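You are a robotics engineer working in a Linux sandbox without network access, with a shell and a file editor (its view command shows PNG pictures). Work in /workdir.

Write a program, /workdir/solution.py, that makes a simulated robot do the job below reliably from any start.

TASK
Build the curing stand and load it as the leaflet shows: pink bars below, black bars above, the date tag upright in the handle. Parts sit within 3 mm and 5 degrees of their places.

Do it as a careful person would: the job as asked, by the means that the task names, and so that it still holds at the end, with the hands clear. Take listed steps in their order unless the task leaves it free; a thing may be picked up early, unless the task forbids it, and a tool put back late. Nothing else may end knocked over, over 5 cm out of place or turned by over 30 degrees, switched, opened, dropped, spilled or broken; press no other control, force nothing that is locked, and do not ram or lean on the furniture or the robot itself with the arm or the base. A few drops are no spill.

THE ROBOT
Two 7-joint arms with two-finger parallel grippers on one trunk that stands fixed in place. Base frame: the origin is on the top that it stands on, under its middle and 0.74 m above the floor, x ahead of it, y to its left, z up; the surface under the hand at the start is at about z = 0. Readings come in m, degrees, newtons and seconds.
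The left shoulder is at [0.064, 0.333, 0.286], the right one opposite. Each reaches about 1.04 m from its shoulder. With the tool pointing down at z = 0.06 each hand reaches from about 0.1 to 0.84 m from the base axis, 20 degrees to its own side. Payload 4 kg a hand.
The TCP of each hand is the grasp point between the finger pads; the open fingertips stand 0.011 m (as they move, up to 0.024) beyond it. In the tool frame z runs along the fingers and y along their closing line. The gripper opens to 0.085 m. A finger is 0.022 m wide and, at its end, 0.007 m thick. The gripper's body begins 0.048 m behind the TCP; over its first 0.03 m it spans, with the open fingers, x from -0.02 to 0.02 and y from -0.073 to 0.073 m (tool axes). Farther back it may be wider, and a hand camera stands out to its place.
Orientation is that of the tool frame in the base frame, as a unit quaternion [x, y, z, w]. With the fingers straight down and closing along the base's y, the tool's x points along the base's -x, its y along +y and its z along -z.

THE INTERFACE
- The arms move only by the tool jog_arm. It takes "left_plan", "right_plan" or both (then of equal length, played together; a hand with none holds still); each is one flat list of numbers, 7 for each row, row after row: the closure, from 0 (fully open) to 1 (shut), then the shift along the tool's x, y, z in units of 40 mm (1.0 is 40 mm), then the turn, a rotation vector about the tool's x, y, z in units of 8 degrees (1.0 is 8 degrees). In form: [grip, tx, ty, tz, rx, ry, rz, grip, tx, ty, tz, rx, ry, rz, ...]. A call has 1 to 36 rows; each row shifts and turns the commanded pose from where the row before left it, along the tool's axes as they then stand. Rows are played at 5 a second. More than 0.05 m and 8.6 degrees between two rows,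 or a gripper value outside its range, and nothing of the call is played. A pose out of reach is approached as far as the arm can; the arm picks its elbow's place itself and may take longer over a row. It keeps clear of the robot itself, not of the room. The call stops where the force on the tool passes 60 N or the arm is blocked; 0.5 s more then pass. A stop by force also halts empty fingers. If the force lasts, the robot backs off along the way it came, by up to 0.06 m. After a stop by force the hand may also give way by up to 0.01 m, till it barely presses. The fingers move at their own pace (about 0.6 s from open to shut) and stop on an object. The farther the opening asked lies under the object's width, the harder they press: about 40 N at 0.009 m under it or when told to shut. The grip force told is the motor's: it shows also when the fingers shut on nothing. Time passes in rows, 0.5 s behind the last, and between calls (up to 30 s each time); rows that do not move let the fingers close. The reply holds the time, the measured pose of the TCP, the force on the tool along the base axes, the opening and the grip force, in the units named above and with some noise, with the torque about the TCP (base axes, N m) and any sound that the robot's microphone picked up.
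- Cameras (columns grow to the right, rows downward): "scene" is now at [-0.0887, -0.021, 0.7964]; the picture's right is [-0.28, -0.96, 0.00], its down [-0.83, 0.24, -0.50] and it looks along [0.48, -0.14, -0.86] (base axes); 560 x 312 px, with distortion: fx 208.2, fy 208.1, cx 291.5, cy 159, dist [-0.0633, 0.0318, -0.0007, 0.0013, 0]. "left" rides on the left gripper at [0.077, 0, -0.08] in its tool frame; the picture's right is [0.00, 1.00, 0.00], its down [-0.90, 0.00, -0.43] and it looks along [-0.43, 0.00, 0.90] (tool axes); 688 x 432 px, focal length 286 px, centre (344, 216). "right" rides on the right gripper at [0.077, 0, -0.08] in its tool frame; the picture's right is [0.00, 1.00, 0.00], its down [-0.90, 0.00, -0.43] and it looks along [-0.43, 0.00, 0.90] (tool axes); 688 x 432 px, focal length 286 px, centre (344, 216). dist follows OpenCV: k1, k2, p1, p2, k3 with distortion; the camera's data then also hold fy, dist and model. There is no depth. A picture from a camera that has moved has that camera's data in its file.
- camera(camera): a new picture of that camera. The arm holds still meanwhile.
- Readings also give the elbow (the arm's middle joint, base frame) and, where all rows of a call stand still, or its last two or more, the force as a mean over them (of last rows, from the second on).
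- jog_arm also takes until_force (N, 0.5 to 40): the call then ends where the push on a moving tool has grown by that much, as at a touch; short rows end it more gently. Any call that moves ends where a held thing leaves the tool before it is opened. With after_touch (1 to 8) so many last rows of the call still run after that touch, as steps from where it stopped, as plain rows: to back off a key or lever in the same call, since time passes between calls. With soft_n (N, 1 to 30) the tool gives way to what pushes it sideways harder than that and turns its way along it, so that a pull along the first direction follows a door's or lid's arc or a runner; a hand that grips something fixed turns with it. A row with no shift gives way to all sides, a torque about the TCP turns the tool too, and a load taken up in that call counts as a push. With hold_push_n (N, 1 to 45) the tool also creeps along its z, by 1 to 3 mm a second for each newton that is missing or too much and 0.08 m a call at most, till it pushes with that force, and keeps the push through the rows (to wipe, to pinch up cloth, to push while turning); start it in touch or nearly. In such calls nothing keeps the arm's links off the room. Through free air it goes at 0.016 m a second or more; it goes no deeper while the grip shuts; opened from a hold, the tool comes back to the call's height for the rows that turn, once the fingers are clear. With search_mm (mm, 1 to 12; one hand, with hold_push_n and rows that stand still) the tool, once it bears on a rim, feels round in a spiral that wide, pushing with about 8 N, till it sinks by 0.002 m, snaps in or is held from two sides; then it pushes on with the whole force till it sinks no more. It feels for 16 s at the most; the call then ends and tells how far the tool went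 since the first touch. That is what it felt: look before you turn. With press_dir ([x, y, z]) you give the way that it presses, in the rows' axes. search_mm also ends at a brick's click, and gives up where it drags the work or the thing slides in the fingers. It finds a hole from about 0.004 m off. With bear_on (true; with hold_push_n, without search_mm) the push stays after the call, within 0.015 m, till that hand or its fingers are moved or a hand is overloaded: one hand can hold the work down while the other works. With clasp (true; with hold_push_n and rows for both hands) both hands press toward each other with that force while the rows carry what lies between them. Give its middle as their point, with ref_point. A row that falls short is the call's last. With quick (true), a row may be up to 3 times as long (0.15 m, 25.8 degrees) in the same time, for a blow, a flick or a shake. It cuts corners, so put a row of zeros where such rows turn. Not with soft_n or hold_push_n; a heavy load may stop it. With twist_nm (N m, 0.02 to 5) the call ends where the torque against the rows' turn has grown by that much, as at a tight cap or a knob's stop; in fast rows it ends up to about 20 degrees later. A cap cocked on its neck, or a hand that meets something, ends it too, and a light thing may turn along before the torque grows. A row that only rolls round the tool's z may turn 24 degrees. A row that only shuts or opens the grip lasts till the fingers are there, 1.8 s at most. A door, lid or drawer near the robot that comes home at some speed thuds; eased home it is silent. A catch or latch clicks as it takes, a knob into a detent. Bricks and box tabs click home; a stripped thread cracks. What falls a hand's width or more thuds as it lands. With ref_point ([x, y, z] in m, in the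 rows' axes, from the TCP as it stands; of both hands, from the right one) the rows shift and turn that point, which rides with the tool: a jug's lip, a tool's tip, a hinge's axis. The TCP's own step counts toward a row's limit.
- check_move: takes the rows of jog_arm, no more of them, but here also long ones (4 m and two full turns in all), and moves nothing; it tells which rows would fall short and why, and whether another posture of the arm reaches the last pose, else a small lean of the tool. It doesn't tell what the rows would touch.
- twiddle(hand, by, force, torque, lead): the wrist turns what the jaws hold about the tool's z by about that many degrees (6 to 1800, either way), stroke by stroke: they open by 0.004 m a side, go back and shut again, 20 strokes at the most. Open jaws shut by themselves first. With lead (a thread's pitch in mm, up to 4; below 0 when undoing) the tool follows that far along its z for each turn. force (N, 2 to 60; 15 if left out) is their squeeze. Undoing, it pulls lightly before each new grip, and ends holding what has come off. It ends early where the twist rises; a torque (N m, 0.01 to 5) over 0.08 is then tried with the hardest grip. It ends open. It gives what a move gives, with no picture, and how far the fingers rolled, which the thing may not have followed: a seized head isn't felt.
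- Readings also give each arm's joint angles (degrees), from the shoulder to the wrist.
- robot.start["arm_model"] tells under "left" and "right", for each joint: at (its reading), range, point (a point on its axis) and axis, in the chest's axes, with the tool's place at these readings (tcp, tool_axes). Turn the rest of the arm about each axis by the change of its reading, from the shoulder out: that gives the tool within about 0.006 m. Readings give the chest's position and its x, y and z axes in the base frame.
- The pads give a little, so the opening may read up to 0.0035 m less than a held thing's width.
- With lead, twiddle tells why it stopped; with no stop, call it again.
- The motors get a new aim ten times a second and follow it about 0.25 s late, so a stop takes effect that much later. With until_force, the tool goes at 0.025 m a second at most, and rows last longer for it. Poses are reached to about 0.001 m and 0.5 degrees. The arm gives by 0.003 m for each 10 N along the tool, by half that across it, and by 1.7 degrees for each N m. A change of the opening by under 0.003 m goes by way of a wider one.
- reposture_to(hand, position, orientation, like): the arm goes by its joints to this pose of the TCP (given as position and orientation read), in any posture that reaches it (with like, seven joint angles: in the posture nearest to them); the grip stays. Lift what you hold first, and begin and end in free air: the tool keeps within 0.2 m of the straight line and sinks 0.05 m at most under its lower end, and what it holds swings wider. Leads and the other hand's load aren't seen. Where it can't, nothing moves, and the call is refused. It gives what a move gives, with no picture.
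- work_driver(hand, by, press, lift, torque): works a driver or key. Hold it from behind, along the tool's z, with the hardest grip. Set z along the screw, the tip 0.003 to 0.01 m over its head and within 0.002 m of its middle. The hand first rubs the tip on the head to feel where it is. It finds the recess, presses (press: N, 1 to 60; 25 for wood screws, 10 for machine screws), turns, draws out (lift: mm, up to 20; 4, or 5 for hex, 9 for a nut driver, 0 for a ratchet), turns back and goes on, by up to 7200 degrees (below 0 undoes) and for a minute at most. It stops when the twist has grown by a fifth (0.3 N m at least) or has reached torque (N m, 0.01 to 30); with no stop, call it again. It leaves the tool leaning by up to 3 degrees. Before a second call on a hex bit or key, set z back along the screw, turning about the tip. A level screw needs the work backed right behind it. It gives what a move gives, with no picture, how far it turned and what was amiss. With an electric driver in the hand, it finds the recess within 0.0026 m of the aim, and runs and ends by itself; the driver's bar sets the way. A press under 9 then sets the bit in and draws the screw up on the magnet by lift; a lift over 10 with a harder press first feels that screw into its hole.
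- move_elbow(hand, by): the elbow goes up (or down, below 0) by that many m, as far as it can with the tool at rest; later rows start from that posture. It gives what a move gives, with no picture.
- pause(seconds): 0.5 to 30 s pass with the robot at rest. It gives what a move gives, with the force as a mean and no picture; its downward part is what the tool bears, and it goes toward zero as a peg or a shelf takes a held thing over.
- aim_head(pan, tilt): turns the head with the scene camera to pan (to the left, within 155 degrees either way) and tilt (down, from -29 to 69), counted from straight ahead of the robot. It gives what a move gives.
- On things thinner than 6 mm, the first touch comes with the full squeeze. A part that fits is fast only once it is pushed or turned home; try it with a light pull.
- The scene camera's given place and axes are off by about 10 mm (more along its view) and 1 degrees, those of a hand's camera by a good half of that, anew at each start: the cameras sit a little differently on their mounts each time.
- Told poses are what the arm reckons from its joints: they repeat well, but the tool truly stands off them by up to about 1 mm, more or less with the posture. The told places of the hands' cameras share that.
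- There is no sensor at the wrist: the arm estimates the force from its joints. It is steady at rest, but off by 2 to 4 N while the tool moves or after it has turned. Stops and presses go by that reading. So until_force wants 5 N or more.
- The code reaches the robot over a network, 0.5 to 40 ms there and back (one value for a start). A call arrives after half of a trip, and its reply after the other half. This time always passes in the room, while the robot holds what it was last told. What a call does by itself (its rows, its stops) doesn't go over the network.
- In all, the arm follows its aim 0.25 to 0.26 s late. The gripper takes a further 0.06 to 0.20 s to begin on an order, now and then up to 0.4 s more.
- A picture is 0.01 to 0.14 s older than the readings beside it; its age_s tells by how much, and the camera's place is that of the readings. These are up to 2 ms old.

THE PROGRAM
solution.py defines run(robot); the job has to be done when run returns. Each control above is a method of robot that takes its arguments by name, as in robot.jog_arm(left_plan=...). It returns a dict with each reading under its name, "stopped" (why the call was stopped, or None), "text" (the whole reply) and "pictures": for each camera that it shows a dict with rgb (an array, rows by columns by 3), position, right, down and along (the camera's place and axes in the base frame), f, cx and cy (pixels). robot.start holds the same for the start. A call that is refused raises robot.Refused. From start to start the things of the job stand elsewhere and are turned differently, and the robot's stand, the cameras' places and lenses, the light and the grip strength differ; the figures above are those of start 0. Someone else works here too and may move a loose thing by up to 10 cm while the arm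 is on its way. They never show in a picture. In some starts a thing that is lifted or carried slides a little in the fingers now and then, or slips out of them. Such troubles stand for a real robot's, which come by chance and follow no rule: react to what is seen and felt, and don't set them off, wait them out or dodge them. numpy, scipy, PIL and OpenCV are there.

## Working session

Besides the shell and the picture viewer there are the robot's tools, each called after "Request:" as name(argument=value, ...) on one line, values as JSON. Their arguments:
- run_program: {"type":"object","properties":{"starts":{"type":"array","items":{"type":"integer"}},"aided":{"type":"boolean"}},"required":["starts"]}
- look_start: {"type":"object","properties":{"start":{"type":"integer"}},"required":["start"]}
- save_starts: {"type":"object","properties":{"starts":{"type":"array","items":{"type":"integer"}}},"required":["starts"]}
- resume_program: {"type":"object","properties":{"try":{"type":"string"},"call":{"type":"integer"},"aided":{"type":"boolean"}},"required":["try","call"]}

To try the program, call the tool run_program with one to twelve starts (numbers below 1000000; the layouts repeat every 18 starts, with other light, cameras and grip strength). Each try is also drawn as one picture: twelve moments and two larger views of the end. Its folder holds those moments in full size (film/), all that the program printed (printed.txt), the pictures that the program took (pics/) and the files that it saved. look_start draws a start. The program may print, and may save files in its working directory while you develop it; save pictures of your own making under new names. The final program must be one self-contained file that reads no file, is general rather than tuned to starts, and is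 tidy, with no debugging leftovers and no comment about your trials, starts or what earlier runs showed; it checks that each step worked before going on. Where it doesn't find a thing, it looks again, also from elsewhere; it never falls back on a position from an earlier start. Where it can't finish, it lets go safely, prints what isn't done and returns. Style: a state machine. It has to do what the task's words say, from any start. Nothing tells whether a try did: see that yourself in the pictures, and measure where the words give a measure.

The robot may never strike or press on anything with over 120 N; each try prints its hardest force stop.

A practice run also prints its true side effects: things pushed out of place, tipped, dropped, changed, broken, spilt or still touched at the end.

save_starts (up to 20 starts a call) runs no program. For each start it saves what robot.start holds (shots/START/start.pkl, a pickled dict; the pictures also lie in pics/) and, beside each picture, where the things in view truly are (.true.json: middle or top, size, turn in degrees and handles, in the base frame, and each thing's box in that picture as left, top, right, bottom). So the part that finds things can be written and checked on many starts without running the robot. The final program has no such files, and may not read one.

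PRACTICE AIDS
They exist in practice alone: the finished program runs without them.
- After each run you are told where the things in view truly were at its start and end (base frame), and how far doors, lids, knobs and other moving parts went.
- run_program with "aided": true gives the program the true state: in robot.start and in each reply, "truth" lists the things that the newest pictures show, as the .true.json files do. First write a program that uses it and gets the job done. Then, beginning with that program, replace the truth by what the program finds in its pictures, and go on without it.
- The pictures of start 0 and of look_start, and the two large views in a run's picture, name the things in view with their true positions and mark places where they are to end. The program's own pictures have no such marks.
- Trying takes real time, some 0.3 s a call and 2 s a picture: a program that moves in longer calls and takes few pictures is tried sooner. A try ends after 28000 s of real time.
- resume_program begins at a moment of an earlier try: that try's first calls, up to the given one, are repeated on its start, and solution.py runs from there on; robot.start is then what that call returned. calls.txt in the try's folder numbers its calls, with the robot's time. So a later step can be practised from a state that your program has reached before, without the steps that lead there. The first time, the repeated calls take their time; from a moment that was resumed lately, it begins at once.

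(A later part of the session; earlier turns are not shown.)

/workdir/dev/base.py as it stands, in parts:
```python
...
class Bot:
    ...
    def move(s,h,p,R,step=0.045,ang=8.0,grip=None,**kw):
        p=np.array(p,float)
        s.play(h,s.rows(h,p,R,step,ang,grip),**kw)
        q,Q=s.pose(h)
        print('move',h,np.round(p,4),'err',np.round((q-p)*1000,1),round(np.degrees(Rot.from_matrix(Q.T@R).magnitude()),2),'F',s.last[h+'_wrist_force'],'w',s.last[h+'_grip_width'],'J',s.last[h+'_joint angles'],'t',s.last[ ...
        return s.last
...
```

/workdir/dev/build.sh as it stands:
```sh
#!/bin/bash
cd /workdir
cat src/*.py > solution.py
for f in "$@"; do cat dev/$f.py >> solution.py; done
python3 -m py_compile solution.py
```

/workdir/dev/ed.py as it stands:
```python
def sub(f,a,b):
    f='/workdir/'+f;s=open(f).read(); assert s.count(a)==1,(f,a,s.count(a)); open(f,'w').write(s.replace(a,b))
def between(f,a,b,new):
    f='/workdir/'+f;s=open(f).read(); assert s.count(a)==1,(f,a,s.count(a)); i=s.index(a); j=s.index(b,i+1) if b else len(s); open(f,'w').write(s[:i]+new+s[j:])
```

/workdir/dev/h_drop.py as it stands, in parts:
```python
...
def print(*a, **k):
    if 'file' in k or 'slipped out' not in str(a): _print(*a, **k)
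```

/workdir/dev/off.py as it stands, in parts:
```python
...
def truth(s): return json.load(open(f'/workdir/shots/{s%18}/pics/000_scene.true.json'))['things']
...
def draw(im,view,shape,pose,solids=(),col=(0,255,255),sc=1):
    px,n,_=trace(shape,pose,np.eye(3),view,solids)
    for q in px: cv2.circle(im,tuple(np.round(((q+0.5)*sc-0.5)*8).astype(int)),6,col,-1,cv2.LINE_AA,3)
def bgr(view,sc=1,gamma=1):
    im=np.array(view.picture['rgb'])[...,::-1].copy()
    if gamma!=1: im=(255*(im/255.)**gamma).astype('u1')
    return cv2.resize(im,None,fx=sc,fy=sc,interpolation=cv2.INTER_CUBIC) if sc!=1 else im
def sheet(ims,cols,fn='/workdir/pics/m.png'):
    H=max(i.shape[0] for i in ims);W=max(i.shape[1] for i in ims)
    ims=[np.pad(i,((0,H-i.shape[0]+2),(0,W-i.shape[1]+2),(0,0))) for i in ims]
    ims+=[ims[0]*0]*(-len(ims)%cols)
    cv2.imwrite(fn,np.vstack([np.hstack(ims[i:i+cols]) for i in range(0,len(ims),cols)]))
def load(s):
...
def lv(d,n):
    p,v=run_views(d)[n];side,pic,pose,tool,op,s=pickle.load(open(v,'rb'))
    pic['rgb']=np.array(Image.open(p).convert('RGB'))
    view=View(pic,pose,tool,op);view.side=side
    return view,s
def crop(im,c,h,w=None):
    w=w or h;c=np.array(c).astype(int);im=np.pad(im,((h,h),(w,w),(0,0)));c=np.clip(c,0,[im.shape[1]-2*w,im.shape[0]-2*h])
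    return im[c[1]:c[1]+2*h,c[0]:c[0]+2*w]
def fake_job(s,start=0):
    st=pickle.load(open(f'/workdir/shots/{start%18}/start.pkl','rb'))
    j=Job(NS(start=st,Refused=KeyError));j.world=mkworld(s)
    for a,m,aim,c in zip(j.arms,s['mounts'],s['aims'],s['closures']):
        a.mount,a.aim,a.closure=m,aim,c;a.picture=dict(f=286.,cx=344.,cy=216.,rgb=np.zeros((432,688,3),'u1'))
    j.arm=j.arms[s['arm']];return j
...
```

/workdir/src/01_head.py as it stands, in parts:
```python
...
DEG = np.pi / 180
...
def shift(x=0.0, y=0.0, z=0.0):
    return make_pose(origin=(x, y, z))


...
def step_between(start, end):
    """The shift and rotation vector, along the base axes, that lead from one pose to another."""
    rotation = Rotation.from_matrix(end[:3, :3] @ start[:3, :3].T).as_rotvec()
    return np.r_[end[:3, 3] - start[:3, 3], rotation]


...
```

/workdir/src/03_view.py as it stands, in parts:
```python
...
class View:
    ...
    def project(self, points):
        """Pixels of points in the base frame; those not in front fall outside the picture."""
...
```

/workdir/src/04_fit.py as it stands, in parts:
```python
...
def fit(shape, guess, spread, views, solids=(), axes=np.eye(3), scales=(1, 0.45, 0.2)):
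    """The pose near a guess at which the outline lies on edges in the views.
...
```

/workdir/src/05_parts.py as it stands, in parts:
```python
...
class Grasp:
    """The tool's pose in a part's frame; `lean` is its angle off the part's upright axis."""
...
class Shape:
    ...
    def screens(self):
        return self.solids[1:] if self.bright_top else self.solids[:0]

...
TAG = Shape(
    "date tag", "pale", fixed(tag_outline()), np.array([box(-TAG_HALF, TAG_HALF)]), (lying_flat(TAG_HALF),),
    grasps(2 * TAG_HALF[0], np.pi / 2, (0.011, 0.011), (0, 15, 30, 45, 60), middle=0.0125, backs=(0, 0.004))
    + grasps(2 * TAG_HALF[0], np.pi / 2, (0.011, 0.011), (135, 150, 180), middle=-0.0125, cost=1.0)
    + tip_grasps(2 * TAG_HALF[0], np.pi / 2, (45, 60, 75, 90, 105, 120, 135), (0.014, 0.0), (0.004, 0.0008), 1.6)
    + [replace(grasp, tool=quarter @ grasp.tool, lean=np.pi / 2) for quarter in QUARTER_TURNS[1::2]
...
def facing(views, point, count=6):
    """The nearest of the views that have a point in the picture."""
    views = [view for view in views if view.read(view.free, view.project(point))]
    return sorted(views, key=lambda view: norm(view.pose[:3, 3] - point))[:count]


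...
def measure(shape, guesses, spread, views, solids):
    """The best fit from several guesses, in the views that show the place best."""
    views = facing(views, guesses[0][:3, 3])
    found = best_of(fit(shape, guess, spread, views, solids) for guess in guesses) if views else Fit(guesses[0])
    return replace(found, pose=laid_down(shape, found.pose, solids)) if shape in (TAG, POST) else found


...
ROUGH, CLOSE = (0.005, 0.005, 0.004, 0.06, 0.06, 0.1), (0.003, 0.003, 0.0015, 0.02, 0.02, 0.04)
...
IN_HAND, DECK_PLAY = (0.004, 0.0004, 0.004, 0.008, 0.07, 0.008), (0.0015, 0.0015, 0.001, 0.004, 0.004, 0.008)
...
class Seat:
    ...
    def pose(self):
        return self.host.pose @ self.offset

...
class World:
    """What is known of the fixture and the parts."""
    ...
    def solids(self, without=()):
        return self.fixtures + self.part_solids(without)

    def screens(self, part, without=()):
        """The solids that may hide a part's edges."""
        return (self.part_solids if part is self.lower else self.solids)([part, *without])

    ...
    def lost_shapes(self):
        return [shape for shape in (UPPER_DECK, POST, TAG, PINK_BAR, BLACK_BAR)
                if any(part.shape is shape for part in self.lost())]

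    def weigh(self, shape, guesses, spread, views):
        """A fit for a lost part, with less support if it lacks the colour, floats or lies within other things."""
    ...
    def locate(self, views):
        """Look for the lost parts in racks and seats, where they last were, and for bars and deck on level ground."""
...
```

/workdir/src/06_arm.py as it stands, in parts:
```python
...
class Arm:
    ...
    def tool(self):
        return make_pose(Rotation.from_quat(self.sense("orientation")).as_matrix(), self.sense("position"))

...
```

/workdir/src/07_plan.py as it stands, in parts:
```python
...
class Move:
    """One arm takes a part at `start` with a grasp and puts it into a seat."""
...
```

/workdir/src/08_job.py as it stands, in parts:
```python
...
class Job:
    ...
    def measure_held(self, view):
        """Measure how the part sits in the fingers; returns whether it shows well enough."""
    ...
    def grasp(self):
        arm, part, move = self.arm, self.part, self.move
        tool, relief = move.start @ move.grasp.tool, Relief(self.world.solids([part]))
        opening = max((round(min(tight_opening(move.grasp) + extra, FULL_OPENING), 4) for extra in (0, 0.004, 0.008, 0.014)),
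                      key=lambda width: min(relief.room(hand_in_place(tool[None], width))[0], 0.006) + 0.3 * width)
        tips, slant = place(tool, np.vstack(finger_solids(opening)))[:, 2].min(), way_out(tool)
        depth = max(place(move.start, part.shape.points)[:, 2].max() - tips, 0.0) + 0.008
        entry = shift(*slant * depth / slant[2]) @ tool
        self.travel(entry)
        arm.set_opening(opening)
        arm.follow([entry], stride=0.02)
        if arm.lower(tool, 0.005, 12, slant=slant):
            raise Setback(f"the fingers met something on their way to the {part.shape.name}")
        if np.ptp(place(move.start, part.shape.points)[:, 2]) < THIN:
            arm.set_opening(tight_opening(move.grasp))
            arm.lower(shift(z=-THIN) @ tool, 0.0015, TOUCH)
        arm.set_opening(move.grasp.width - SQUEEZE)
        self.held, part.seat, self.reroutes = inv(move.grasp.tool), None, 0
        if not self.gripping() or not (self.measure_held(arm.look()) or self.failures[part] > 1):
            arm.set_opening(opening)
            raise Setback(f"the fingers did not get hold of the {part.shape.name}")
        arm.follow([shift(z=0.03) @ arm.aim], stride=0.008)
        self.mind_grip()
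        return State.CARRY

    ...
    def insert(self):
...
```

```bash
cd /workdir/dev && cat > t_x.py <<'E'
from off import *
d='031_start4';ims=[]
for n in (901,933):
    v,s=lv(d,n);j=fake_job(s,4);j.part=j.world.parts[s['part']];j.held=s['held'].copy()
    g=min(TAG.grasps,key=lambda g:norm(inv(g.tool)-s['held']))
    j.move=Move(0,j.part,j.arm,g,None)
    r=j.measure_held(v);st=step_between(s['held'],j.held);print(n,r,np.r_[1000*st[:3],st[3:]/DEG])
    f0=fit(TAG,v.tool@s['held'],IN_HAND,[v],j.world.screens(j.part),v.tool[:3,:3],scales=());f1=fit(TAG,v.tool@j.held,IN_HAND,[v],j.world.screens(j.part),v.tool[:3,:3],scales=())
    print(f0.support,f0.count,f1.support,f1.count, 1000*(v.tool@s['held'])[:3,3], 1000*f1.pose[:3,3],f1.pose[2,:3])
    im=bgr(v,4);P=v.tool@s['held']
    raw=crop(im.copy(),4*v.project(P[:3,3]),170,300)
    draw(im,v,TAG,P,(),sc=4);draw(im,v,TAG,v.tool@j.held,(),(0,0,255),sc=4)
    ims+=[np.vstack([raw,crop(im,4*v.project(P[:3,3]),170,300)])]
sheet(ims,2)
E
python3 t_x.py; grep -n -A25 "GRASP (#89" ../runs/031_start4/log.txt | cut -c1-200
```

```text
901 True [-10.39  -0.     0.35  -0.03  -7.17   0.08]
0.4951958493524184 88 0.6352555154071319 91 [304.48  28.41   9.75] [310.34  32.82  16.88] [0.   0.99 0.12]
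933 True [-1.62 -0.09 -0.29  0.02  0.1   0.01]
0.4255213183365525 94 0.7682182000724258 117 [425.34 446.41   9.93] [425.78 445.38  11.26] [ 0. -1.  0.]
8:GRASP (#893)
9-   #894 1841s jog_arm l rows=6  p=[311.2  33.5 136.2] F=[-2.  1. -2.] w=84.8 g=0 J=[ 70  39 -14 108  50  72  27]
10-   #895 1842s jog_arm l rows=3  p=[310.4  33.1 135.9] F=[-3.  1. -2.] w=72.0 g=0 J=[ 70  39 -14 108  50  71  27]
11-   #896 1844s jog_arm l rows=7  p=[310.5  33.4  40.2] F=[-1.  2. -2.] w=72.0 g=0 J=[ 72  51 -11 109  56  63  16]
12-   #897 1846s jog_arm l rows=3 {'until_force': 12} p=[310.5  32.2  32.9] F=[ 1. -0.  0.] w=72.0 g=0 J=[ 73  52 -11 108  56  62  16]
13-      err [-0.45 -0.46 -0.79  0.23 -0.09 -0.29]
14-   #898 1847s jog_arm l rows=3  p=[310.5  32.3  32.9] F=[-0. -1.  0.] w=58.0 g=0 J=[ 72  52 -11 109  56  62  15]
15-   #899 1849s jog_arm l rows=6 {'until_force': 7.0} p=[310.2  32.9  30.3] F=[-0.  1.  1.] w=58.0 g=0 J=[ 73  53 -11 108  56  62  16] STOP stopped in row 6 (left hand): the force on the tool changed
16-   #900 1850s jog_arm l rows=3  p=[309.9  32.5  31.7] F=[-0. -1.  3.] w=50.0 g=26 J=[ 73  53 -11 108  56  62  16]
17-   #901 look left
18-      fit0 date tag s=0.50 n=88 d [-0.16  0.03 -0.2  -0.02 -0.23  0.05] sig [0.89 0.33 1.25 0.43 0.42 0.39] at [304.44  28.41  10.  ]
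19-      fit0 date tag s=0.50 n=88 d [-0.16  0.03 -0.2  -0.02 -0.23  0.05] sig [0.89 0.33 1.25 0.43 0.42 0.39] at [304.44  28.41  10.  ]
20-      fit date tag s=0.58 n=44 d [-4.23  0.   -2.71 -0.05  1.88  0.05] sig [2.18 0.4  2.96 0.44 3.72 0.41] at [305.33  29.05  14.66]
21-      fit date tag s=0.63 n=90 d [-0.57 -0.   -0.57 -0.04  1.42  0.07] sig [2.11 0.4  2.7  0.43 0.69 0.4 ] at [310.54  32.98  16.86]
22-      fit date tag s=0.59 n=32 d [-5.58 -0.   -5.19 -0.02  3.    0.02] sig [2.69 0.4  2.84 0.45 3.73 0.45] at [308.07  31.12  24.44]
23-      fit date tag s=0.49 n=31 d [ 0.4  -0.    0.31  0.   -0.2  -0.  ] sig [2.69 0.4  3.29 0.44 3.73 0.43] at [305.25  29.    17.58]
24-      fit date tag s=0.58 n=66 d [ 1.31 -0.    0.75 -0.01  1.    0.  ] sig [2.17 0.38 2.79 0.43 3.14 0.42] at [317.02  37.84   6.12]
25-      fit date tag s=0.54 n=91 d [-0.44 -0.   -0.06 -0.02  0.87  0.03] sig [2.26 0.4  3.18 0.43 0.5  0.4 ] at [314.87  36.22   8.71]
26-      fit date tag s=0.73 n=43 d [-0.46 -0.   -0.49 -0.04  0.26  0.05] sig [2.27 0.4  2.95 0.43 3.73 0.41] at [312.07  34.13  10.28]
27-      fit date tag s=0.59 n=56 d [-2.43  0.01 -1.96 -0.   -1.    0.  ] sig [2.43 0.39 2.73 0.44 2.71 0.42] at [301.77  26.38   7.83]
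28-      fit date tag s=0.00 n=0 d [0. 0. 0. 0. 0. 0.] sig [1000.  1000.  1000.    57.3   57.3   57.3] at [298.84  24.16   5.5 ]
29-      fit date tag s=0.61 n=42 d [-5.65  0.01 -3.05 -0.03  2.52  0.05] sig [1.81 0.38 2.14 0.44 3.73 0.41] at [297.73  23.34  12.92]
30-      fit date tag s=0.00 n=0 d [0. 0. 0. 0. 0. 0.] sig [1000.  1000.  1000.    57.3   57.3   57.3] at [308.31  31.28  -3.75]
31-      fit date tag s=0.00 n=0 d [0. 0. 0. 0. 0. 0.] sig [1000.  1000.  1000.    57.3   57.3   57.3] at [305.63  29.26  -2.98]
32-      fit date tag s=0.00 n=0 d [0. 0. 0. 0. 0. 0.] sig [1000.  1000.  1000.    57.3   57.3   57.3] at [303.07  27.34  -1.72]
33-  !! held date tag True #901 [-7.1 -0.   6.4 -0.   8.9  0.1]
```

View /workdir/pics/m.png

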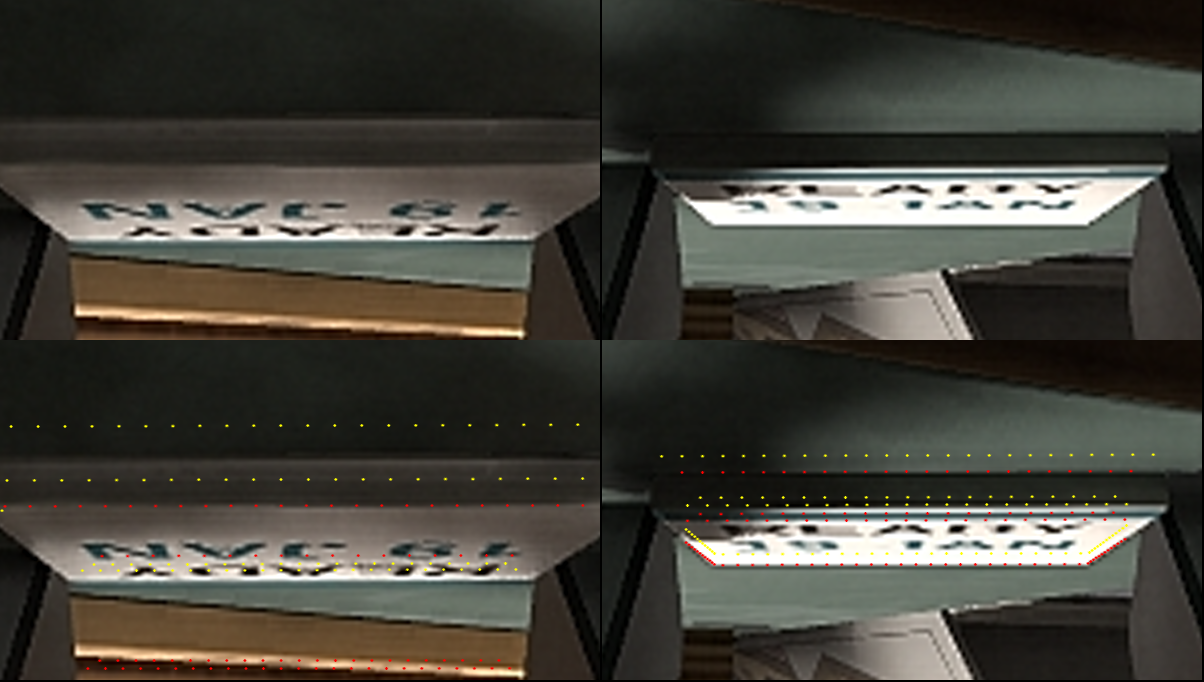

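```bash
cd /workdir/dev && cat > t_x.py <<'E'
from off import *
d='031_start4';ims=[]
for n in (901,933):
    v,s=lv(d,n);j=fake_job(s,4);j.part=j.world.parts[s['part']];j.held=s['held'].copy()
    print(1000*j.part.pose[:3,3],1000*(v.tool@j.held)[:3,3])
    j.held=inv(v.tool)@shift(z=j.part.pose[2,3]-(v.tool@j.held)[2,3])@v.tool@j.held;h0=j.held
    j.move=Move(0,j.part,j.arm,Grasp(inv(h0),0.05,0,0),None)
    r=j.measure_held(v);st=step_between(h0,j.held);print(n,r,np.r_[1000*st[:3],st[3:]/DEG])
    f0=fit(TAG,v.tool@h0,IN_HAND,[v],j.world.screens(j.part),v.tool[:3,:3],scales=());f1=fit(TAG,v.tool@j.held,IN_HAND,[v],j.world.screens(j.part),v.tool[:3,:3],scales=())
    print(f0.support,f0.count,f1.support,f1.count, 1000*(v.tool@h0)[:3,3], 1000*f1.pose[:3,3],f1.pose[2,:3], 1000*v.pose[:3,3])
    im=bgr(v,3);P=v.tool@h0
    raw=crop(im.copy(),3*v.project(P[:3,3]),170,300)
    draw(im,v,TAG,P,(),sc=3);draw(im,v,TAG,v.tool@j.held,(),(0,0,255),sc=3)
    ims+=[crop(im,3*v.project(P[:3,3]),170,300)]
sheet(ims,2)
E
python3 t_x.py
```

```text
[305.27  28.95  11.  ] [304.48  28.41   9.75]
901 True [-0.79  0.04  0.6  -0.02  0.72  0.06]
0.5791742098794935 107 0.581964029586749 107 [304.48  28.41  11.  ] [305.33  29.11  11.12] [ 0.    1.   -0.01] [223.24 -35.27  29.64]
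[425.15 445.73  11.  ] [425.34 446.41   9.93]
933 True [-0.85 -0.09  0.45  0.02  0.1   0.01]
0.765036897221801 117 0.7686183145044417 117 [425.34 446.41  11.  ] [425.77 445.39  11.26] [ 0. -1.  0.] [357.82 558.87  30.09]
```

View /workdir/pics/m.png

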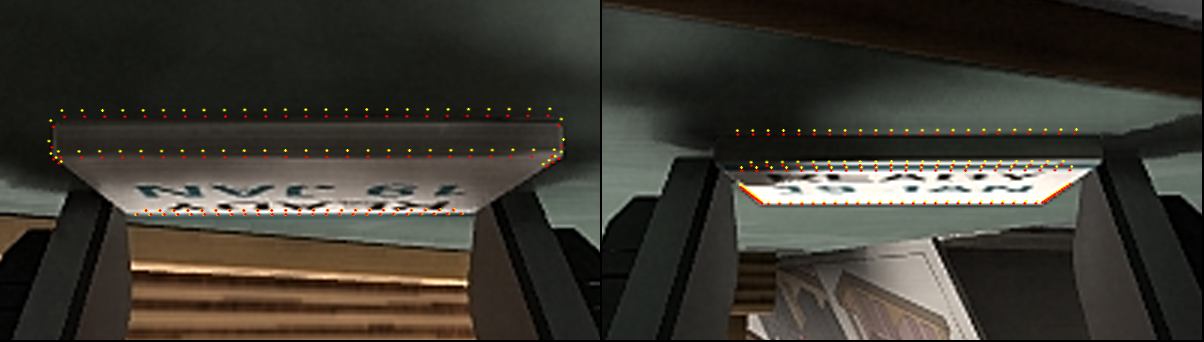

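```bash
cd /workdir && python3 - <<'E'
import sys; sys.path.insert(0,'dev')
from ed import *
sub('src/08_job.py','''        self.held, part.seat, self.reroutes = inv(move.grasp.tool), None, 0
''','''        self.held = inv(shift(z=arm.tool()[2, 3] - tool[2, 3]) @ tool) @ move.start
        part.seat, self.reroutes = None, 0
''')
E
awk '/CHOOSE \(#96|EXAMINE \(#96/{f=1} f{print} /#1000/{exit}' runs/031_start4/log.txt | grep -v "err \[" | cut -c1-190 | head -90
```

```text
CHOOSE (#964)
SEARCH (#964)
   #965 1984s jog_arm l rows=6  p=[ 253.  -177.   249.9] F=[-1. -2. -3.] w=84.8 g=0 J=[ 59  36 -20  69  12  77  95]
   #966 look left
   #967 1988s jog_arm l rows=17  p=[ 253.3 -176.9  249.7] F=[-1. -3. -3.] w=84.8 g=0 J=[71 34  4 69 -3 76  2]
   #968 look left
   #969 1992s jog_arm l rows=17  p=[ 253.  -176.7  249.7] F=[-0. -3. -4.] w=84.8 g=0 J=[ 85  36  30  70 -17  78 -90]
   #970 look left
  lost ['date tag'] cpu 0.4
EXAMINE (#970)
  !! suspect date tag #970 [ 214. -179.   11.]
   #971 2004s jog_arm l rows=29  p=[ 214.4 -178.2  190.3] F=[ 1. -2. -1.] w=84.8 g=0 J=[ 62  37 -18  78  12  67  77]
   #972 look left
   #973 2008s jog_arm l rows=17  p=[ 214.2 -177.9  190. ] F=[-1. -3. -3.] w=84.8 g=0 J=[ 77  36   7  79  -4  66 -14]
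   #974 look left
   #975 2012s jog_arm l rows=17  p=[ 214.4 -178.1  190.2] F=[-1. -4. -3.] w=84.8 g=0 J=[  92   38   33   79  -21   69 -104]
   #976 look left
  !! found date tag 0.72 [ 214. -179.   11.] up [0.02 0.96 0.3 ]
  lost [] cpu 5.8
CHOOSE (#976)
  -> date tag 1 left cost 8.1 lean 45 width 50 depth 14 from [ 214.21 -178.82   10.78] to [ 251.26 -177.36   35.82] cpu 0.6
APPROACH (#976)
   #977 2021s jog_arm l rows=34  p=[ 227.7 -178.7  137.5] F=[ 2.  1. -0.] w=84.8 g=0 J=[ 44  55 -33  66   2  77 113]
   #978 look left
      fit date tag s=0.63 n=148 d [-0.18 -0.07  0.15 -0.02 -0.14  0.44] sig [0.35 0.37 1.32 1.14 1.12 0.97] at [ 214.03 -178.88   10.93]
GRASP (#978)
   #979 2023s jog_arm l rows=5  p=[ 228.1 -179.6  138.4] F=[ 1. -1. -2.] w=84.8 g=0 J=[ 44  55 -33  66   2  77 113]
   #980 2024s jog_arm l rows=3  p=[ 228.1 -179.6  138.3] F=[ 2. -1. -2.] w=65.9 g=0 J=[ 44  55 -33  66   2  77 113]
   #981 2026s jog_arm l rows=7  p=[ 227.4 -178.8   49. ] F=[ 2. -1. -2.] w=65.9 g=0 J=[ 44  62 -32  70   4  67 115]
   #982 2027s jog_arm l rows=4 {'until_force': 12} p=[ 228.6 -179.8   38.6] F=[-0.  2. -1.] w=65.9 g=0 J=[ 44  63 -32  70   4  66 115]
   #983 2029s jog_arm l rows=3  p=[ 228.6 -179.7   38.5] F=[-0.  1. -0.] w=50.0 g=26 J=[ 44  63 -32  70   4  66 115]
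   #984 look left
      fit0 date tag s=0.65 n=99 d [ 0.47 -0.01  0.75 -0.07 -0.6   0.09] sig [0.94 0.26 1.19 0.42 3.16 0.4 ] at [ 214.18 -179.04   10.79]
      fit0 date tag s=0.65 n=99 d [ 0.47 -0.01  0.75 -0.07 -0.6   0.09] sig [0.94 0.26 1.19 0.42 3.16 0.4 ] at [ 214.18 -179.04   10.79]
      fit date tag s=0.65 n=99 d [ 0.47 -0.01  0.75 -0.07 -0.6   0.09] sig [0.94 0.26 1.19 0.42 3.16 0.4 ] at [ 214.18 -179.04   10.79]
   #985 2031s jog_arm l rows=6  p=[ 228.2 -179.5   68.4] F=[-0.  2. -1.] w=50.0 g=25 J=[ 44  60 -32  69   4  69 114]
CARRY (#985)
   #986 2038s jog_arm l rows=31  p=[ 273.7 -176.   155.3] F=[-3. -2. -3.] w=50.0 g=24 J=[ 51  61   4  49 -35 101 -45]
ALIGN (#986)
   #987 look left
      fit0 date tag s=0.76 n=100 d [-0.19 -0.06  0.48  0.01 -1.83  0.03] sig [1.01 0.29 1.24 0.42 3.09 0.4 ] at [ 251.38 -175.91  132.76]
      fit0 date tag s=0.76 n=97 d [ 0.71  0.08 -0.15 -0.06 -0.29  0.09] sig [0.77 0.21 0.94 0.41 3.01 0.4 ] at [ 252.64 -176.07  133.44]
      fit date tag s=0.76 n=100 d [-0.19 -0.06  0.48  0.01 -1.83  0.03] sig [1.01 0.29 1.24 0.42 3.09 0.4 ] at [ 251.38 -175.91  132.76]
      fit lower deck s=0.00 n=0 d [0. 0. 0. 0. 0. 0.] sig [1000.  1000.  1000.    57.3   57.3   57.3] at [442.59  70.16  32.92]
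   #988 2040s jog_arm l rows=8  p=[ 273.2 -176.3   84.3] F=[-2. -2. -2.] w=50.0 g=25 J=[ 52  65   4  53 -34  93 -41]
   #989 look left
      fit0 date tag s=0.61 n=99 d [-0.01 -0.07  0.14 -0.01 -0.84  0.05] sig [1.11 0.3  1.42 0.42 3.04 0.4 ] at [ 251.52 -176.28   60.95]
      fit0 date tag s=0.70 n=97 d [ 0.76  0.1  -0.24 -0.07 -0.37  0.09] sig [0.75 0.2  0.93 0.42 2.97 0.4 ] at [ 252.96 -176.52   61.8 ]
      fit date tag s=0.66 n=125 d [ 2.76 -0.11  3.83  0.01 -0.41  0.03] sig [0.97 0.29 1.25 0.41 2.66 0.39] at [ 251.08 -176.24   56.36]
      fit lower deck s=0.00 n=0 d [0. 0. 0. 0. 0. 0.] sig [1000.  1000.  1000.    57.3   57.3   57.3] at [442.59  70.16  32.92]
INSERT (#989)
   #990 2041s jog_arm l rows=4 {'until_force': 8.0} p=[ 272.  -176.3   79.5] F=[-2.  1. -1.] w=50.0 g=25 J=[ 51  67   3  52 -35  94 -41]
   #991 2042s jog_arm l rows=3 {'until_force': 8.0} p=[ 272.2 -176.8   77.3] F=[-0. -1.  0.] w=50.0 g=25 J=[ 51  68   3  51 -35  94 -41]
   #992 2044s jog_arm l rows=3 {'until_force': 8.0} p=[ 272.4 -176.8   74.2] F=[0. 0. 0.] w=50.0 g=26 J=[ 51  67   3  52 -35  94 -41]
   #993 2045s jog_arm l rows=10 {'until_force': 8.0} p=[ 272.3 -177.    72.2] F=[0. 1. 2.] w=50.0 g=25 J=[ 51  68   3  51 -35  94 -41] STOP stopped in row 4 (left hand): the force on the too
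   #994 2046s jog_arm l rows=5  p=[ 272.1 -176.8   91.7] F=[0. 2. 0.] w=50.0 g=25 J=[ 50  66   3  52 -35  94 -41]
  left MISS
ALIGN (#994)
   #995 look left
      fit0 date tag s=0.68 n=97 d [ 0.02  0.01 -0.04 -0.03 -0.15  0.07] sig [0.76 0.2  0.95 0.42 2.95 0.4 ] at [ 251.14 -177.16   69.93]
      fit0 date tag s=0.68 n=97 d [ 0.68  0.08 -0.16 -0.08 -0.15  0.1 ] sig [0.76 0.2  0.94 0.42 3.01 0.4 ] at [ 250.99 -177.14   69.92]
      fit date tag s=0.68 n=97 d [ 0.02  0.01 -0.04 -0.03 -0.15  0.07] sig [0.76 0.2  0.95 0.42 2.95 0.4 ] at [ 251.14 -177.16   69.93]
      fit lower deck s=0.00 n=0 d [0. 0. 0. 0. 0. 0.] sig [1000.  1000.  1000.    57.3   57.3   57.3] at [442.59  70.16  32.92]
   #996 2048s jog_arm l rows=5  p=[ 272.2 -177.5   83.4] F=[ 2. -1.  1.] w=50.0 g=25 J=[ 51  66   3  52 -35  94 -41]
   #997 look left
      fit0 date tag s=0.69 n=97 d [ 0.02  0.02 -0.04 -0.02 -0.06  0.05] sig [0.74 0.2  0.92 0.42 2.91 0.4 ] at [ 251.28 -177.87   61.64]
      fit0 date tag s=0.68 n=98 d [ 0.69  0.11 -0.18 -0.08 -0.11  0.1 ] sig [0.73 0.19 0.9  0.42 2.94 0.4 ] at [ 251.1  -177.86   61.62]
      fit date tag s=0.72 n=100 d [-0.78 -0.07  2.   -0.   -1.78  0.04] sig [1.12 0.33 1.42 0.42 3.19 0.4 ] at [ 249.28 -177.8    60.74]
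      fit lower deck s=0.00 n=0 d [0. 0. 0. 0. 0. 0.] sig [1000.  1000.  1000.    57.3   57.3   57.3] at [442.59  70.16  32.92]
INSERT (#997)
   #998 2049s jog_arm l rows=3 {'until_force': 8.0} p=[ 272.3 -176.9   79.6] F=[-0.  2. -2.] w=50.0 g=25 J=[ 51  67   3  52 -34  94 -41]
   #999 2050s jog_arm l rows=3 {'until_force': 8.0} p=[ 272.4 -177.1   76.7] F=[0. 0. 0.] w=50.0 g=25 J=[ 51  67   3  52 -34  94 -41]
   #1000 2052s jog_arm l rows=3 {'until_force': 8.0} p=[ 271.7 -176.3   74.2] F=[ 0. -0. -0.] w=50.0 g=26 J=[ 51  67   3  52 -34  93 -41]
```

```bash
cd /workdir/dev && cat t_loc.py && time timeout 560 python3 t_loc.py 2>&1 | tail -30
```

```text
exec(open('/workdir/dev/off.py').read())
NM={'rose soap':PINK_BAR,'charcoal soap':BLACK_BAR,'upper deck':UPPER_DECK,'post':POST,'date tag':TAG}
for s in (sorted(LOGS) if len(sys.argv)<2 else map(int,sys.argv[1:])):
    fr,V=load(s);w=World(fr[0]);t0=time.time()
    V=[v for v in V if v.tag[1:]!='c3']
    w.locate(V);out=[]
    for t in truth(s):
        if t['name'] not in NM: continue
        P=[p for p in w.known() if p.shape is NM[t['name']]]
        if not P: out.append(t['name'][:2]+':MISS');continue
        c=lambda p:p.pose[:3,3] if p.shape is not UPPER_DECK else place(p.pose,np.array([[0,0,0.014]]))[0]
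        p=min(P,key=lambda p:norm(c(p)-t['centre']))
        f=measure(p.shape,[p.pose],CLOSE,V,w.screens(p))
        out.append('%s:%.0f/%.2f%s'%(t['name'][:2],1000*norm(c(p)-t['centre']),f.support,'' if t['tilt']>45 or p.pose[2,2]>0.9 else '!'))
    print(s,'%.1fs'%(time.time()-t0),*out,flush=True)
0 11.6s up:1/0.79 po:0/0.72 po:0/0.68 po:0/0.76 po:0/0.75 ro:1/0.78 ro:1/0.77 ro:1/0.78 ro:1/0.77 ch:1/0.83 ch:1/0.67 ch:0/0.74 ch:1/0.74 da:1/0.65
2 10.1s up:1/0.76 po:1/0.72 po:1/0.70 po:1/0.72 po:1/0.75 ro:1/0.79 ro:1/0.79 ro:1/0.69 ro:1/0.73 ch:1/0.77 ch:1/0.71 ch:1/0.78 ch:1/0.69 da:1/0.64
3 10.1s up:2/0.77 po:0/0.78 po:0/0.78 po:1/0.71 po:1/0.67 ro:1/0.80 ro:1/0.74 ro:1/0.83 ro:1/0.79 ch:1/0.67 ch:1/0.78 ch:1/0.73 ch:1/0.80 da:2/0.61
7 11.0s up:1/0.80 po:1/0.78 po:1/0.75 po:1/0.71 po:1/0.69 ro:1/0.83 ro:1/0.73 ro:1/0.75 ro:0/0.75 ch:1/0.66 ch:1/0.77 ch:0/0.70 ch:0/0.69 da:2/0.60
8 10.5s up:1/0.81 po:0/0.74 po:0/0.70 po:0/0.79 po:0/0.74 ro:0/0.76 ro:0/0.80 ro:1/0.71 ro:0/0.80 ch:1/0.73 ch:0/0.73 ch:1/0.69 ch:1/0.70 da:MISS
10 9.8s up:1/0.77 po:0/0.66 po:0/0.71 po:1/0.74 po:1/0.76 ro:1/0.76 ro:0/0.73 ro:1/0.78 ro:0/0.81 ch:1/0.69 ch:0/0.63 ch:1/0.80 ch:1/0.78 da:1/0.67
11 11.1s up:1/0.72 po:1/0.67 po:1/0.63 po:1/0.74 po:1/0.78 ro:1/0.75 ro:0/0.84 ro:1/0.71 ro:0/0.77 ch:1/0.77 ch:2/0.73 ch:0/0.76 ch:1/0.73 da:1/0.64
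12 11.5s up:1/0.77 po:1/0.72 po:1/0.67 po:1/0.76 po:1/0.76 ro:1/0.72 ro:1/0.80 ro:1/0.75 ro:0/0.83 ch:0/0.78 ch:0/0.69 ch:1/0.83 ch:1/0.70 da:1/0.64
15 10.1s up:1/0.83 po:1/0.79 po:1/0.76 po:1/0.76 po:1/0.76 ro:1/0.84 ro:2/0.81 ro:1/0.75 ro:0/0.78 ch:1/0.71 ch:1/0.80 ch:1/0.77 ch:1/0.79 da:2/0.70
16 11.0s up:1/0.75 po:1/0.67 po:1/0.68 po:0/0.69 po:0/0.69 ro:1/0.69 ro:1/0.81 ro:1/0.76 ro:0/0.78 ch:0/0.69 ch:2/0.70 ch:1/0.72 ch:3/0.67 da:2/0.60
real	2m0.288s
user	2m48.571s
sys	0m4.977s
```

```bash
cd /workdir/dev && cat > t_x.py <<'E'
from off import *
fr,V=load(8);w=World(fr[0]);V=[v for v in V if v.tag[1:]!='c3']
w.locate(V);seat=w.racks[-1]
t=[t for t in truth(8) if t['name']=='date tag'][0];print(t['centre'],seat.pose[:3,3])
f=measure(TAG,[seat.pose],CLOSE,V,w.solids());print(f.support,f.count,1000*step_between(seat.pose,f.pose))
f2=w.weigh(TAG,[seat.pose],CLOSE,V);print(f2.support)
ims=[]
for v in facing(V,seat.pose[:3,3]):
    g=fit(TAG,seat.pose,CLOSE,[v],w.solids());print(v.tag,g.support,g.count)
    im=bgr(v,4);draw(im,v,TAG,f.pose,w.solids(),sc=4);ims.append(crop(im,4*v.project(seat.pose[:3,3]),120,150))
sheet(ims,3)
E
python3 t_x.py
```

```text
[0.25, -0.277, 0.036] [ 0.25 -0.28  0.04]
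0.7102651730295328 228 [-0.41 -0.16  0.23 -1.12 -0.54 -2.16]
0.7102651730295328
rsB 0.7335471749513243 112
rc0 0.0 0
rsD 0.7199949093628446 93
lc0 0.0 0
lc2 0.5061460096124585 19
rsA 0.0 0
```

View /workdir/pics/m.png

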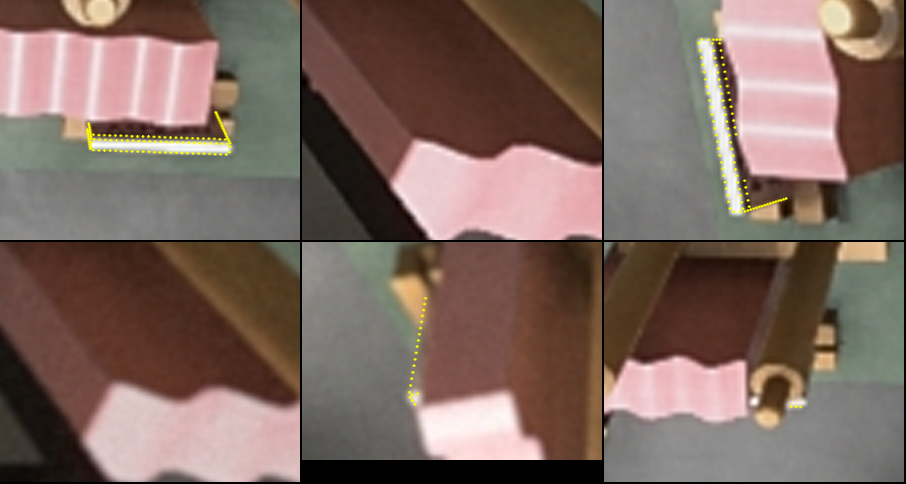

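```bash
cd /workdir && sed -i 's/for shape in (UPPER_DECK, POST, TAG, PINK_BAR, BLACK_BAR)/for shape in (UPPER_DECK, POST, PINK_BAR, BLACK_BAR, TAG)/' src/05_parts.py && cd dev && (timeout 570 python3 t_loc.py 8 0 3 16 2>&1 | cut -c1-200 & timeout 570 python3 t_plan.py 2>&1 | cut -c1-220; wait)
```

```text
8 15.7s up:1/0.81 po:0/0.74 po:0/0.70 po:0/0.79 po:0/0.74 ro:0/0.76 ro:0/0.80 ro:1/0.71 ro:0/0.80 ch:1/0.73 ch:0/0.73 ch:1/0.69 ch:1/0.70 da:0/0.71
0 12.8s up:1/0.79 po:0/0.72 po:0/0.68 po:0/0.76 po:0/0.75 ro:1/0.78 ro:1/0.77 ro:1/0.78 ro:1/0.77 ch:1/0.83 ch:1/0.67 ch:0/0.74 ch:1/0.74 da:1/0.65
3 13.0s up:2/0.77 po:0/0.78 po:0/0.78 po:1/0.71 po:1/0.67 ro:1/0.80 ro:1/0.74 ro:1/0.83 ro:1/0.79 ch:1/0.67 ch:1/0.78 ch:1/0.73 ch:1/0.80 da:2/0.61
16 12.2s up:1/0.75 po:1/0.67 po:1/0.68 po:0/0.69 po:0/0.69 ro:1/0.69 ro:1/0.81 ro:1/0.76 ro:0/0.78 ch:0/0.69 ch:2/0.70 ch:1/0.72 ch:3/0.67 da:2/0.60
0 0 14s piL0.2 piL0.8 piL1.2/15 piR6.3/75w* piR0.6 poR0.0 poR0.1 poR0.7/20 poR0.7/20 upL0.3 blL0.0 blR0.4 blR1.0 blR1.2/15 daR2.0/30
0 1 16s piL0.2 piL0.8 piL1.2/15 piR5.1/75w* piR0.7 poR0.0 poR0.1 poR0.7/20 poR0.7/20 upL0.3 blL0.0 blR0.4 blR1.0 blR1.2/15 daR2.0/30
1 0 44s piL0.0 piL0.2 piL0.3 piR6.6/90w** piR4.1/75w* piR0.2 poL0.3 poR0.4 poL0.4 poR0.5/10 upR0.4 blL0.2 blR0.8/15 blL1.1/15 blL6.0/105w** blL3.2/60w* blL0.5 daL0.8
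1 1 16s piL0.0 piL0.2 piL0.3 piL5.8/45w* piR0.3 poL0.3 poR0.4 poL0.4 poR0.5/10 upR0.4 blL0.2 blR0.8/15 blL1.1/15 blL3.7/60w* blL0.5 daL0.8
2 0 13s piR0.0 piR0.4 piL0.6 piL4.4/45w* piL0.4 poR0.2 poR0.3 poL0.5/10 poL0.5/10 upR0.3 blL0.0 blR0.1 blL1.3/15 blL1.3/15 daL0.2
2 1 14s piR0.0 piR0.4 piL0.6 piL5.8/60w* piL0.2 poR0.2 poR0.3 poL0.5/10 poL0.5/10 upR0.3 blL0.0 blR0.1 blL1.3/15 blL1.3/15 daL0.2
3 0 13s piR0.0 piL0.0 piL0.9 piL1.4w poR0.2 poR0.3 poL0.5/10 poL0.5/10 upR0.3 blL0.1 blR0.4/15 blL1.1/15 blL8.6/45w* blR0.6 daL0.2
3 1 26s piR0.0 piL0.0 piL0.9 piL1.4w poR0.2 poR0.3 poL0.5/10 poL0.5/10 upR0.3 blL0.1 blR0.4/15 blL1.1/15 blL12.7/105w** blR4.0/45w* blR0.6 daL0.2
4 0 11s piL0.1 piL0.9/15 piR1.2 piL1.5/15w poR0.2 poR0.3 poL0.5/10 poL0.5/10 upR0.3 blR0.1 blL0.2 blL1.2 blL1.7/30 daL0.2
5 0 14s piL0.1 piL0.2 piL2.3/30w piR4.3/45w* piL0.7 poL0.4 poL0.6/10 poR0.6/20 poR1.1 upR0.1 blL0.0 blR0.0 blR0.8 blL1.7/15w daL0.4
5 1 15s piL0.1 piL0.2 piL2.3/30w piR6.0/60w* piL0.7 poL0.4 poL0.6/10 poR0.6/20 poR1.1 upR0.1 blL0.0 blR0.0 blR0.8 blL1.7/15w daL0.4
6 0 22s piR0.0 piL0.5 piR1.2 piL2.2/15 poR0.0 poR0.4 poR0.7/20 poR0.8/20 upL0.2 blL0.0 blR0.0 blR2.0/30w blL5.8/90w** blL3.4/60w* blL0.6 daL1.7/15
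6 1 15s piR0.0 piL0.5 piR1.2 piL2.2/15 poR0.0 poR0.4 poR0.7/20 poR0.8/20 upL0.2 blL0.0 blR0.0 blR2.0/30w blR4.4/45w* blL0.6 daL1.7/15
7 0 26s piL0.0 piR0.0 piR1.0 piR1.8 poR0.3 poL0.4/10 poR0.4/10 poL0.4/10 upR0.0 blR0.0 blL0.0 blL1.5/15 blL7.4/105w** blR4.3/45w* blL0.6 daL0.5
7 1 15s piL0.0 piR0.0 piR1.0 piR1.8 poR0.3 poL0.4/10 poR0.4/10 poL0.4/10 upR0.0 blR0.0 blL0.0 blL1.5/15 blL3.5/60w* blL0.6 daL0.5
8 0 11s piL0.0 piR0.4/15 piL1.2/15 piL2.4/15w poL0.2 poR0.4 poL0.4 poR0.5/10 upL0.1 blR0.0 blR0.1 blR0.3 blL0.3 daL0.9
9 0 25s piR0.0 piR0.3 piR1.2 piR6.0/75w** piR3.6/45w* piL0.2 poL0.2 poR0.4 poL0.4 poR0.5/10 upL0.1 blR0.0 blL0.0 blL0.6 blR5.9/30w daL0.8
9 1 13s piR0.0 piR0.3 piR1.2 piR3.0/60w* piR0.4 poL0.2 poR0.4 poL0.4 poR0.5/10 upL0.1 blR0.0 blL0.0 blL0.6 blR5.9/30w daL0.8
10 0 14s piL0.0 piL0.0 piL0.6 piR0.7 poL0.4 poR0.6 poR0.6/20 poL0.7/20 upR0.1 blL0.3 blL0.9/30 blR1.0w blR7.5/60w* blL0.6 daL0.4
10 1 24s piL0.0 piL0.0 piL0.6 piR0.7 poL0.4 poR0.6 poR0.6/20 poL0.7/20 upR0.1 blL0.3 blL0.9/30 blR1.0w blR5.8/90w** blR3.4/60w* blR0.6 daL0.4
11 0 27s piL0.0 piL0.7 piR1.1/15 piR4.3w poR0.2 poR0.3 poL0.5/10 poL0.5/10 upR0.3 blL0.4/15 blL1.9/30w blR3.7/45w* blR0.2 blR6.0/90w** blR3.5/60w* blR1.0 daL0.2
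11 1 19s piL0.0 piL0.7 piR1.1/15 piR4.3w poR0.2 poR0.3 poL0.5/10 poL0.5/10 upR0.3 blL0.4/15 blL1.9/30w blL4.3/45w* blL0.2 blL4.7/60w* blR0.2 daL0.2
12 0 11s piR0.0 piL0.2 piR0.5 piR1.0 poL0.2 poR0.4 poL0.4 poR0.5/10 upR0.1 blR0.1 blL0.1 blL0.4 blR0.4 daL0.9
13 0 23s piL0.0 piR0.0 piL0.7 piL0.9 poL0.4 poL0.6/10 poR0.6/20 poR1.1 upR0.1 blL0.0 blR0.5/15 blL1.2/15 blR5.8/90w** blR3.4/60w* blR0.6 daL0.4
13 1 26s piL0.0 piR0.0 piL0.7 piL0.9 poL0.4 poL0.6/10 poR0.6/20 poR1.1 upR0.1 blL0.0 blR0.5/15 blL1.2/15 blR5.8/90w** blR3.4/60w* blR0.6 daL0.4
14 0 11s piL0.0 piR0.0 piL0.6 piL1.1 poR0.3 poL0.4/10 poR0.4/10 poL0.4/10 upR0.0 blR0.0 blL0.1 blR0.6 blL1.8/15w daL0.5
15 0 10s piR0.0 piL0.0 piL0.5 piL0.7/15 poR0.2 poR0.3 poL0.5/10 poL0.5/10 upL0.1 blR0.0 blL0.1 blR0.4 blL1.9/30 daL0.2
16 0 52s piL0.0 piR0.1 piR1.6/15 piL1.9/15 poR0.3 poL0.4/10 poR0.4/10 poL0.4/10 upR0.0 blR0.0 blL0.1 blL5.5/90w** blL3.1/60w* blL0.6 blR5.8/90w** blR3.4/60w* blR0.6 daL0.5
```

```bash
cd /workdir && grep -n "for shape in (UPPER_DECK" src/05_parts.py && grep -n "def merit" src/04_fit.py && cd dev && timeout 300 python3 t_plan.py 16 17 2>&1 | cut -c1-220; cd .. && rm -rf src_bak_031 && cp -r src src_bak_031 && dev/build.sh log && tail -3 solution.py
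```

```text
450:        return [shape for shape in (UPPER_DECK, POST, PINK_BAR, BLACK_BAR, TAG)
151:    def merit(self):
16 0 58s piL0.0 piR0.1 piR1.6/15 piL1.9/15 poR0.3 poL0.4/10 poR0.4/10 poL0.4/10 upR0.0 blR0.0 blL0.1 blL5.5/90w** blL3.1/60w* blL0.6 blR5.8/90w** blR3.4/60w* blR0.6 daL0.5
16 1 49s piL0.0 piR0.1 piR1.6/15 piL1.9/15 poR0.3 poL0.4/10 poR0.4/10 poL0.4/10 upR0.0 blR0.0 blL0.1 blL5.4/90w** blL3.1/60w* blL0.6 blR5.9/90w** blR3.4/60w* blR0.6 daL0.5
17 0 24s piL0.0 piL0.2 piL0.8/15 piR1.5 poR0.2 poR0.3 poL0.5/10 poL0.5/10 upR0.3 blL0.0 blR0.0 blL0.8 blL6.2/105w** blR3.7/45w* blR0.2 daL0.2
17 1 14s piL0.0 piL0.2 piL0.8/15 piR1.5 poR0.2 poR0.3 poL0.5/10 poL0.5/10 upR0.3 blL0.0 blR0.0 blL0.8 blL2.9/60w* blR0.2 daL0.2
    if _JOB[0].surveyed: L('  !! found', shape.name, '%.2f' % found.support, np.round(1000 * found.pose[:3, 3]), 'up', np.round(found.pose[2, :3], 2))
    _rec(self, shape, found)
World.recognise = _recl
```

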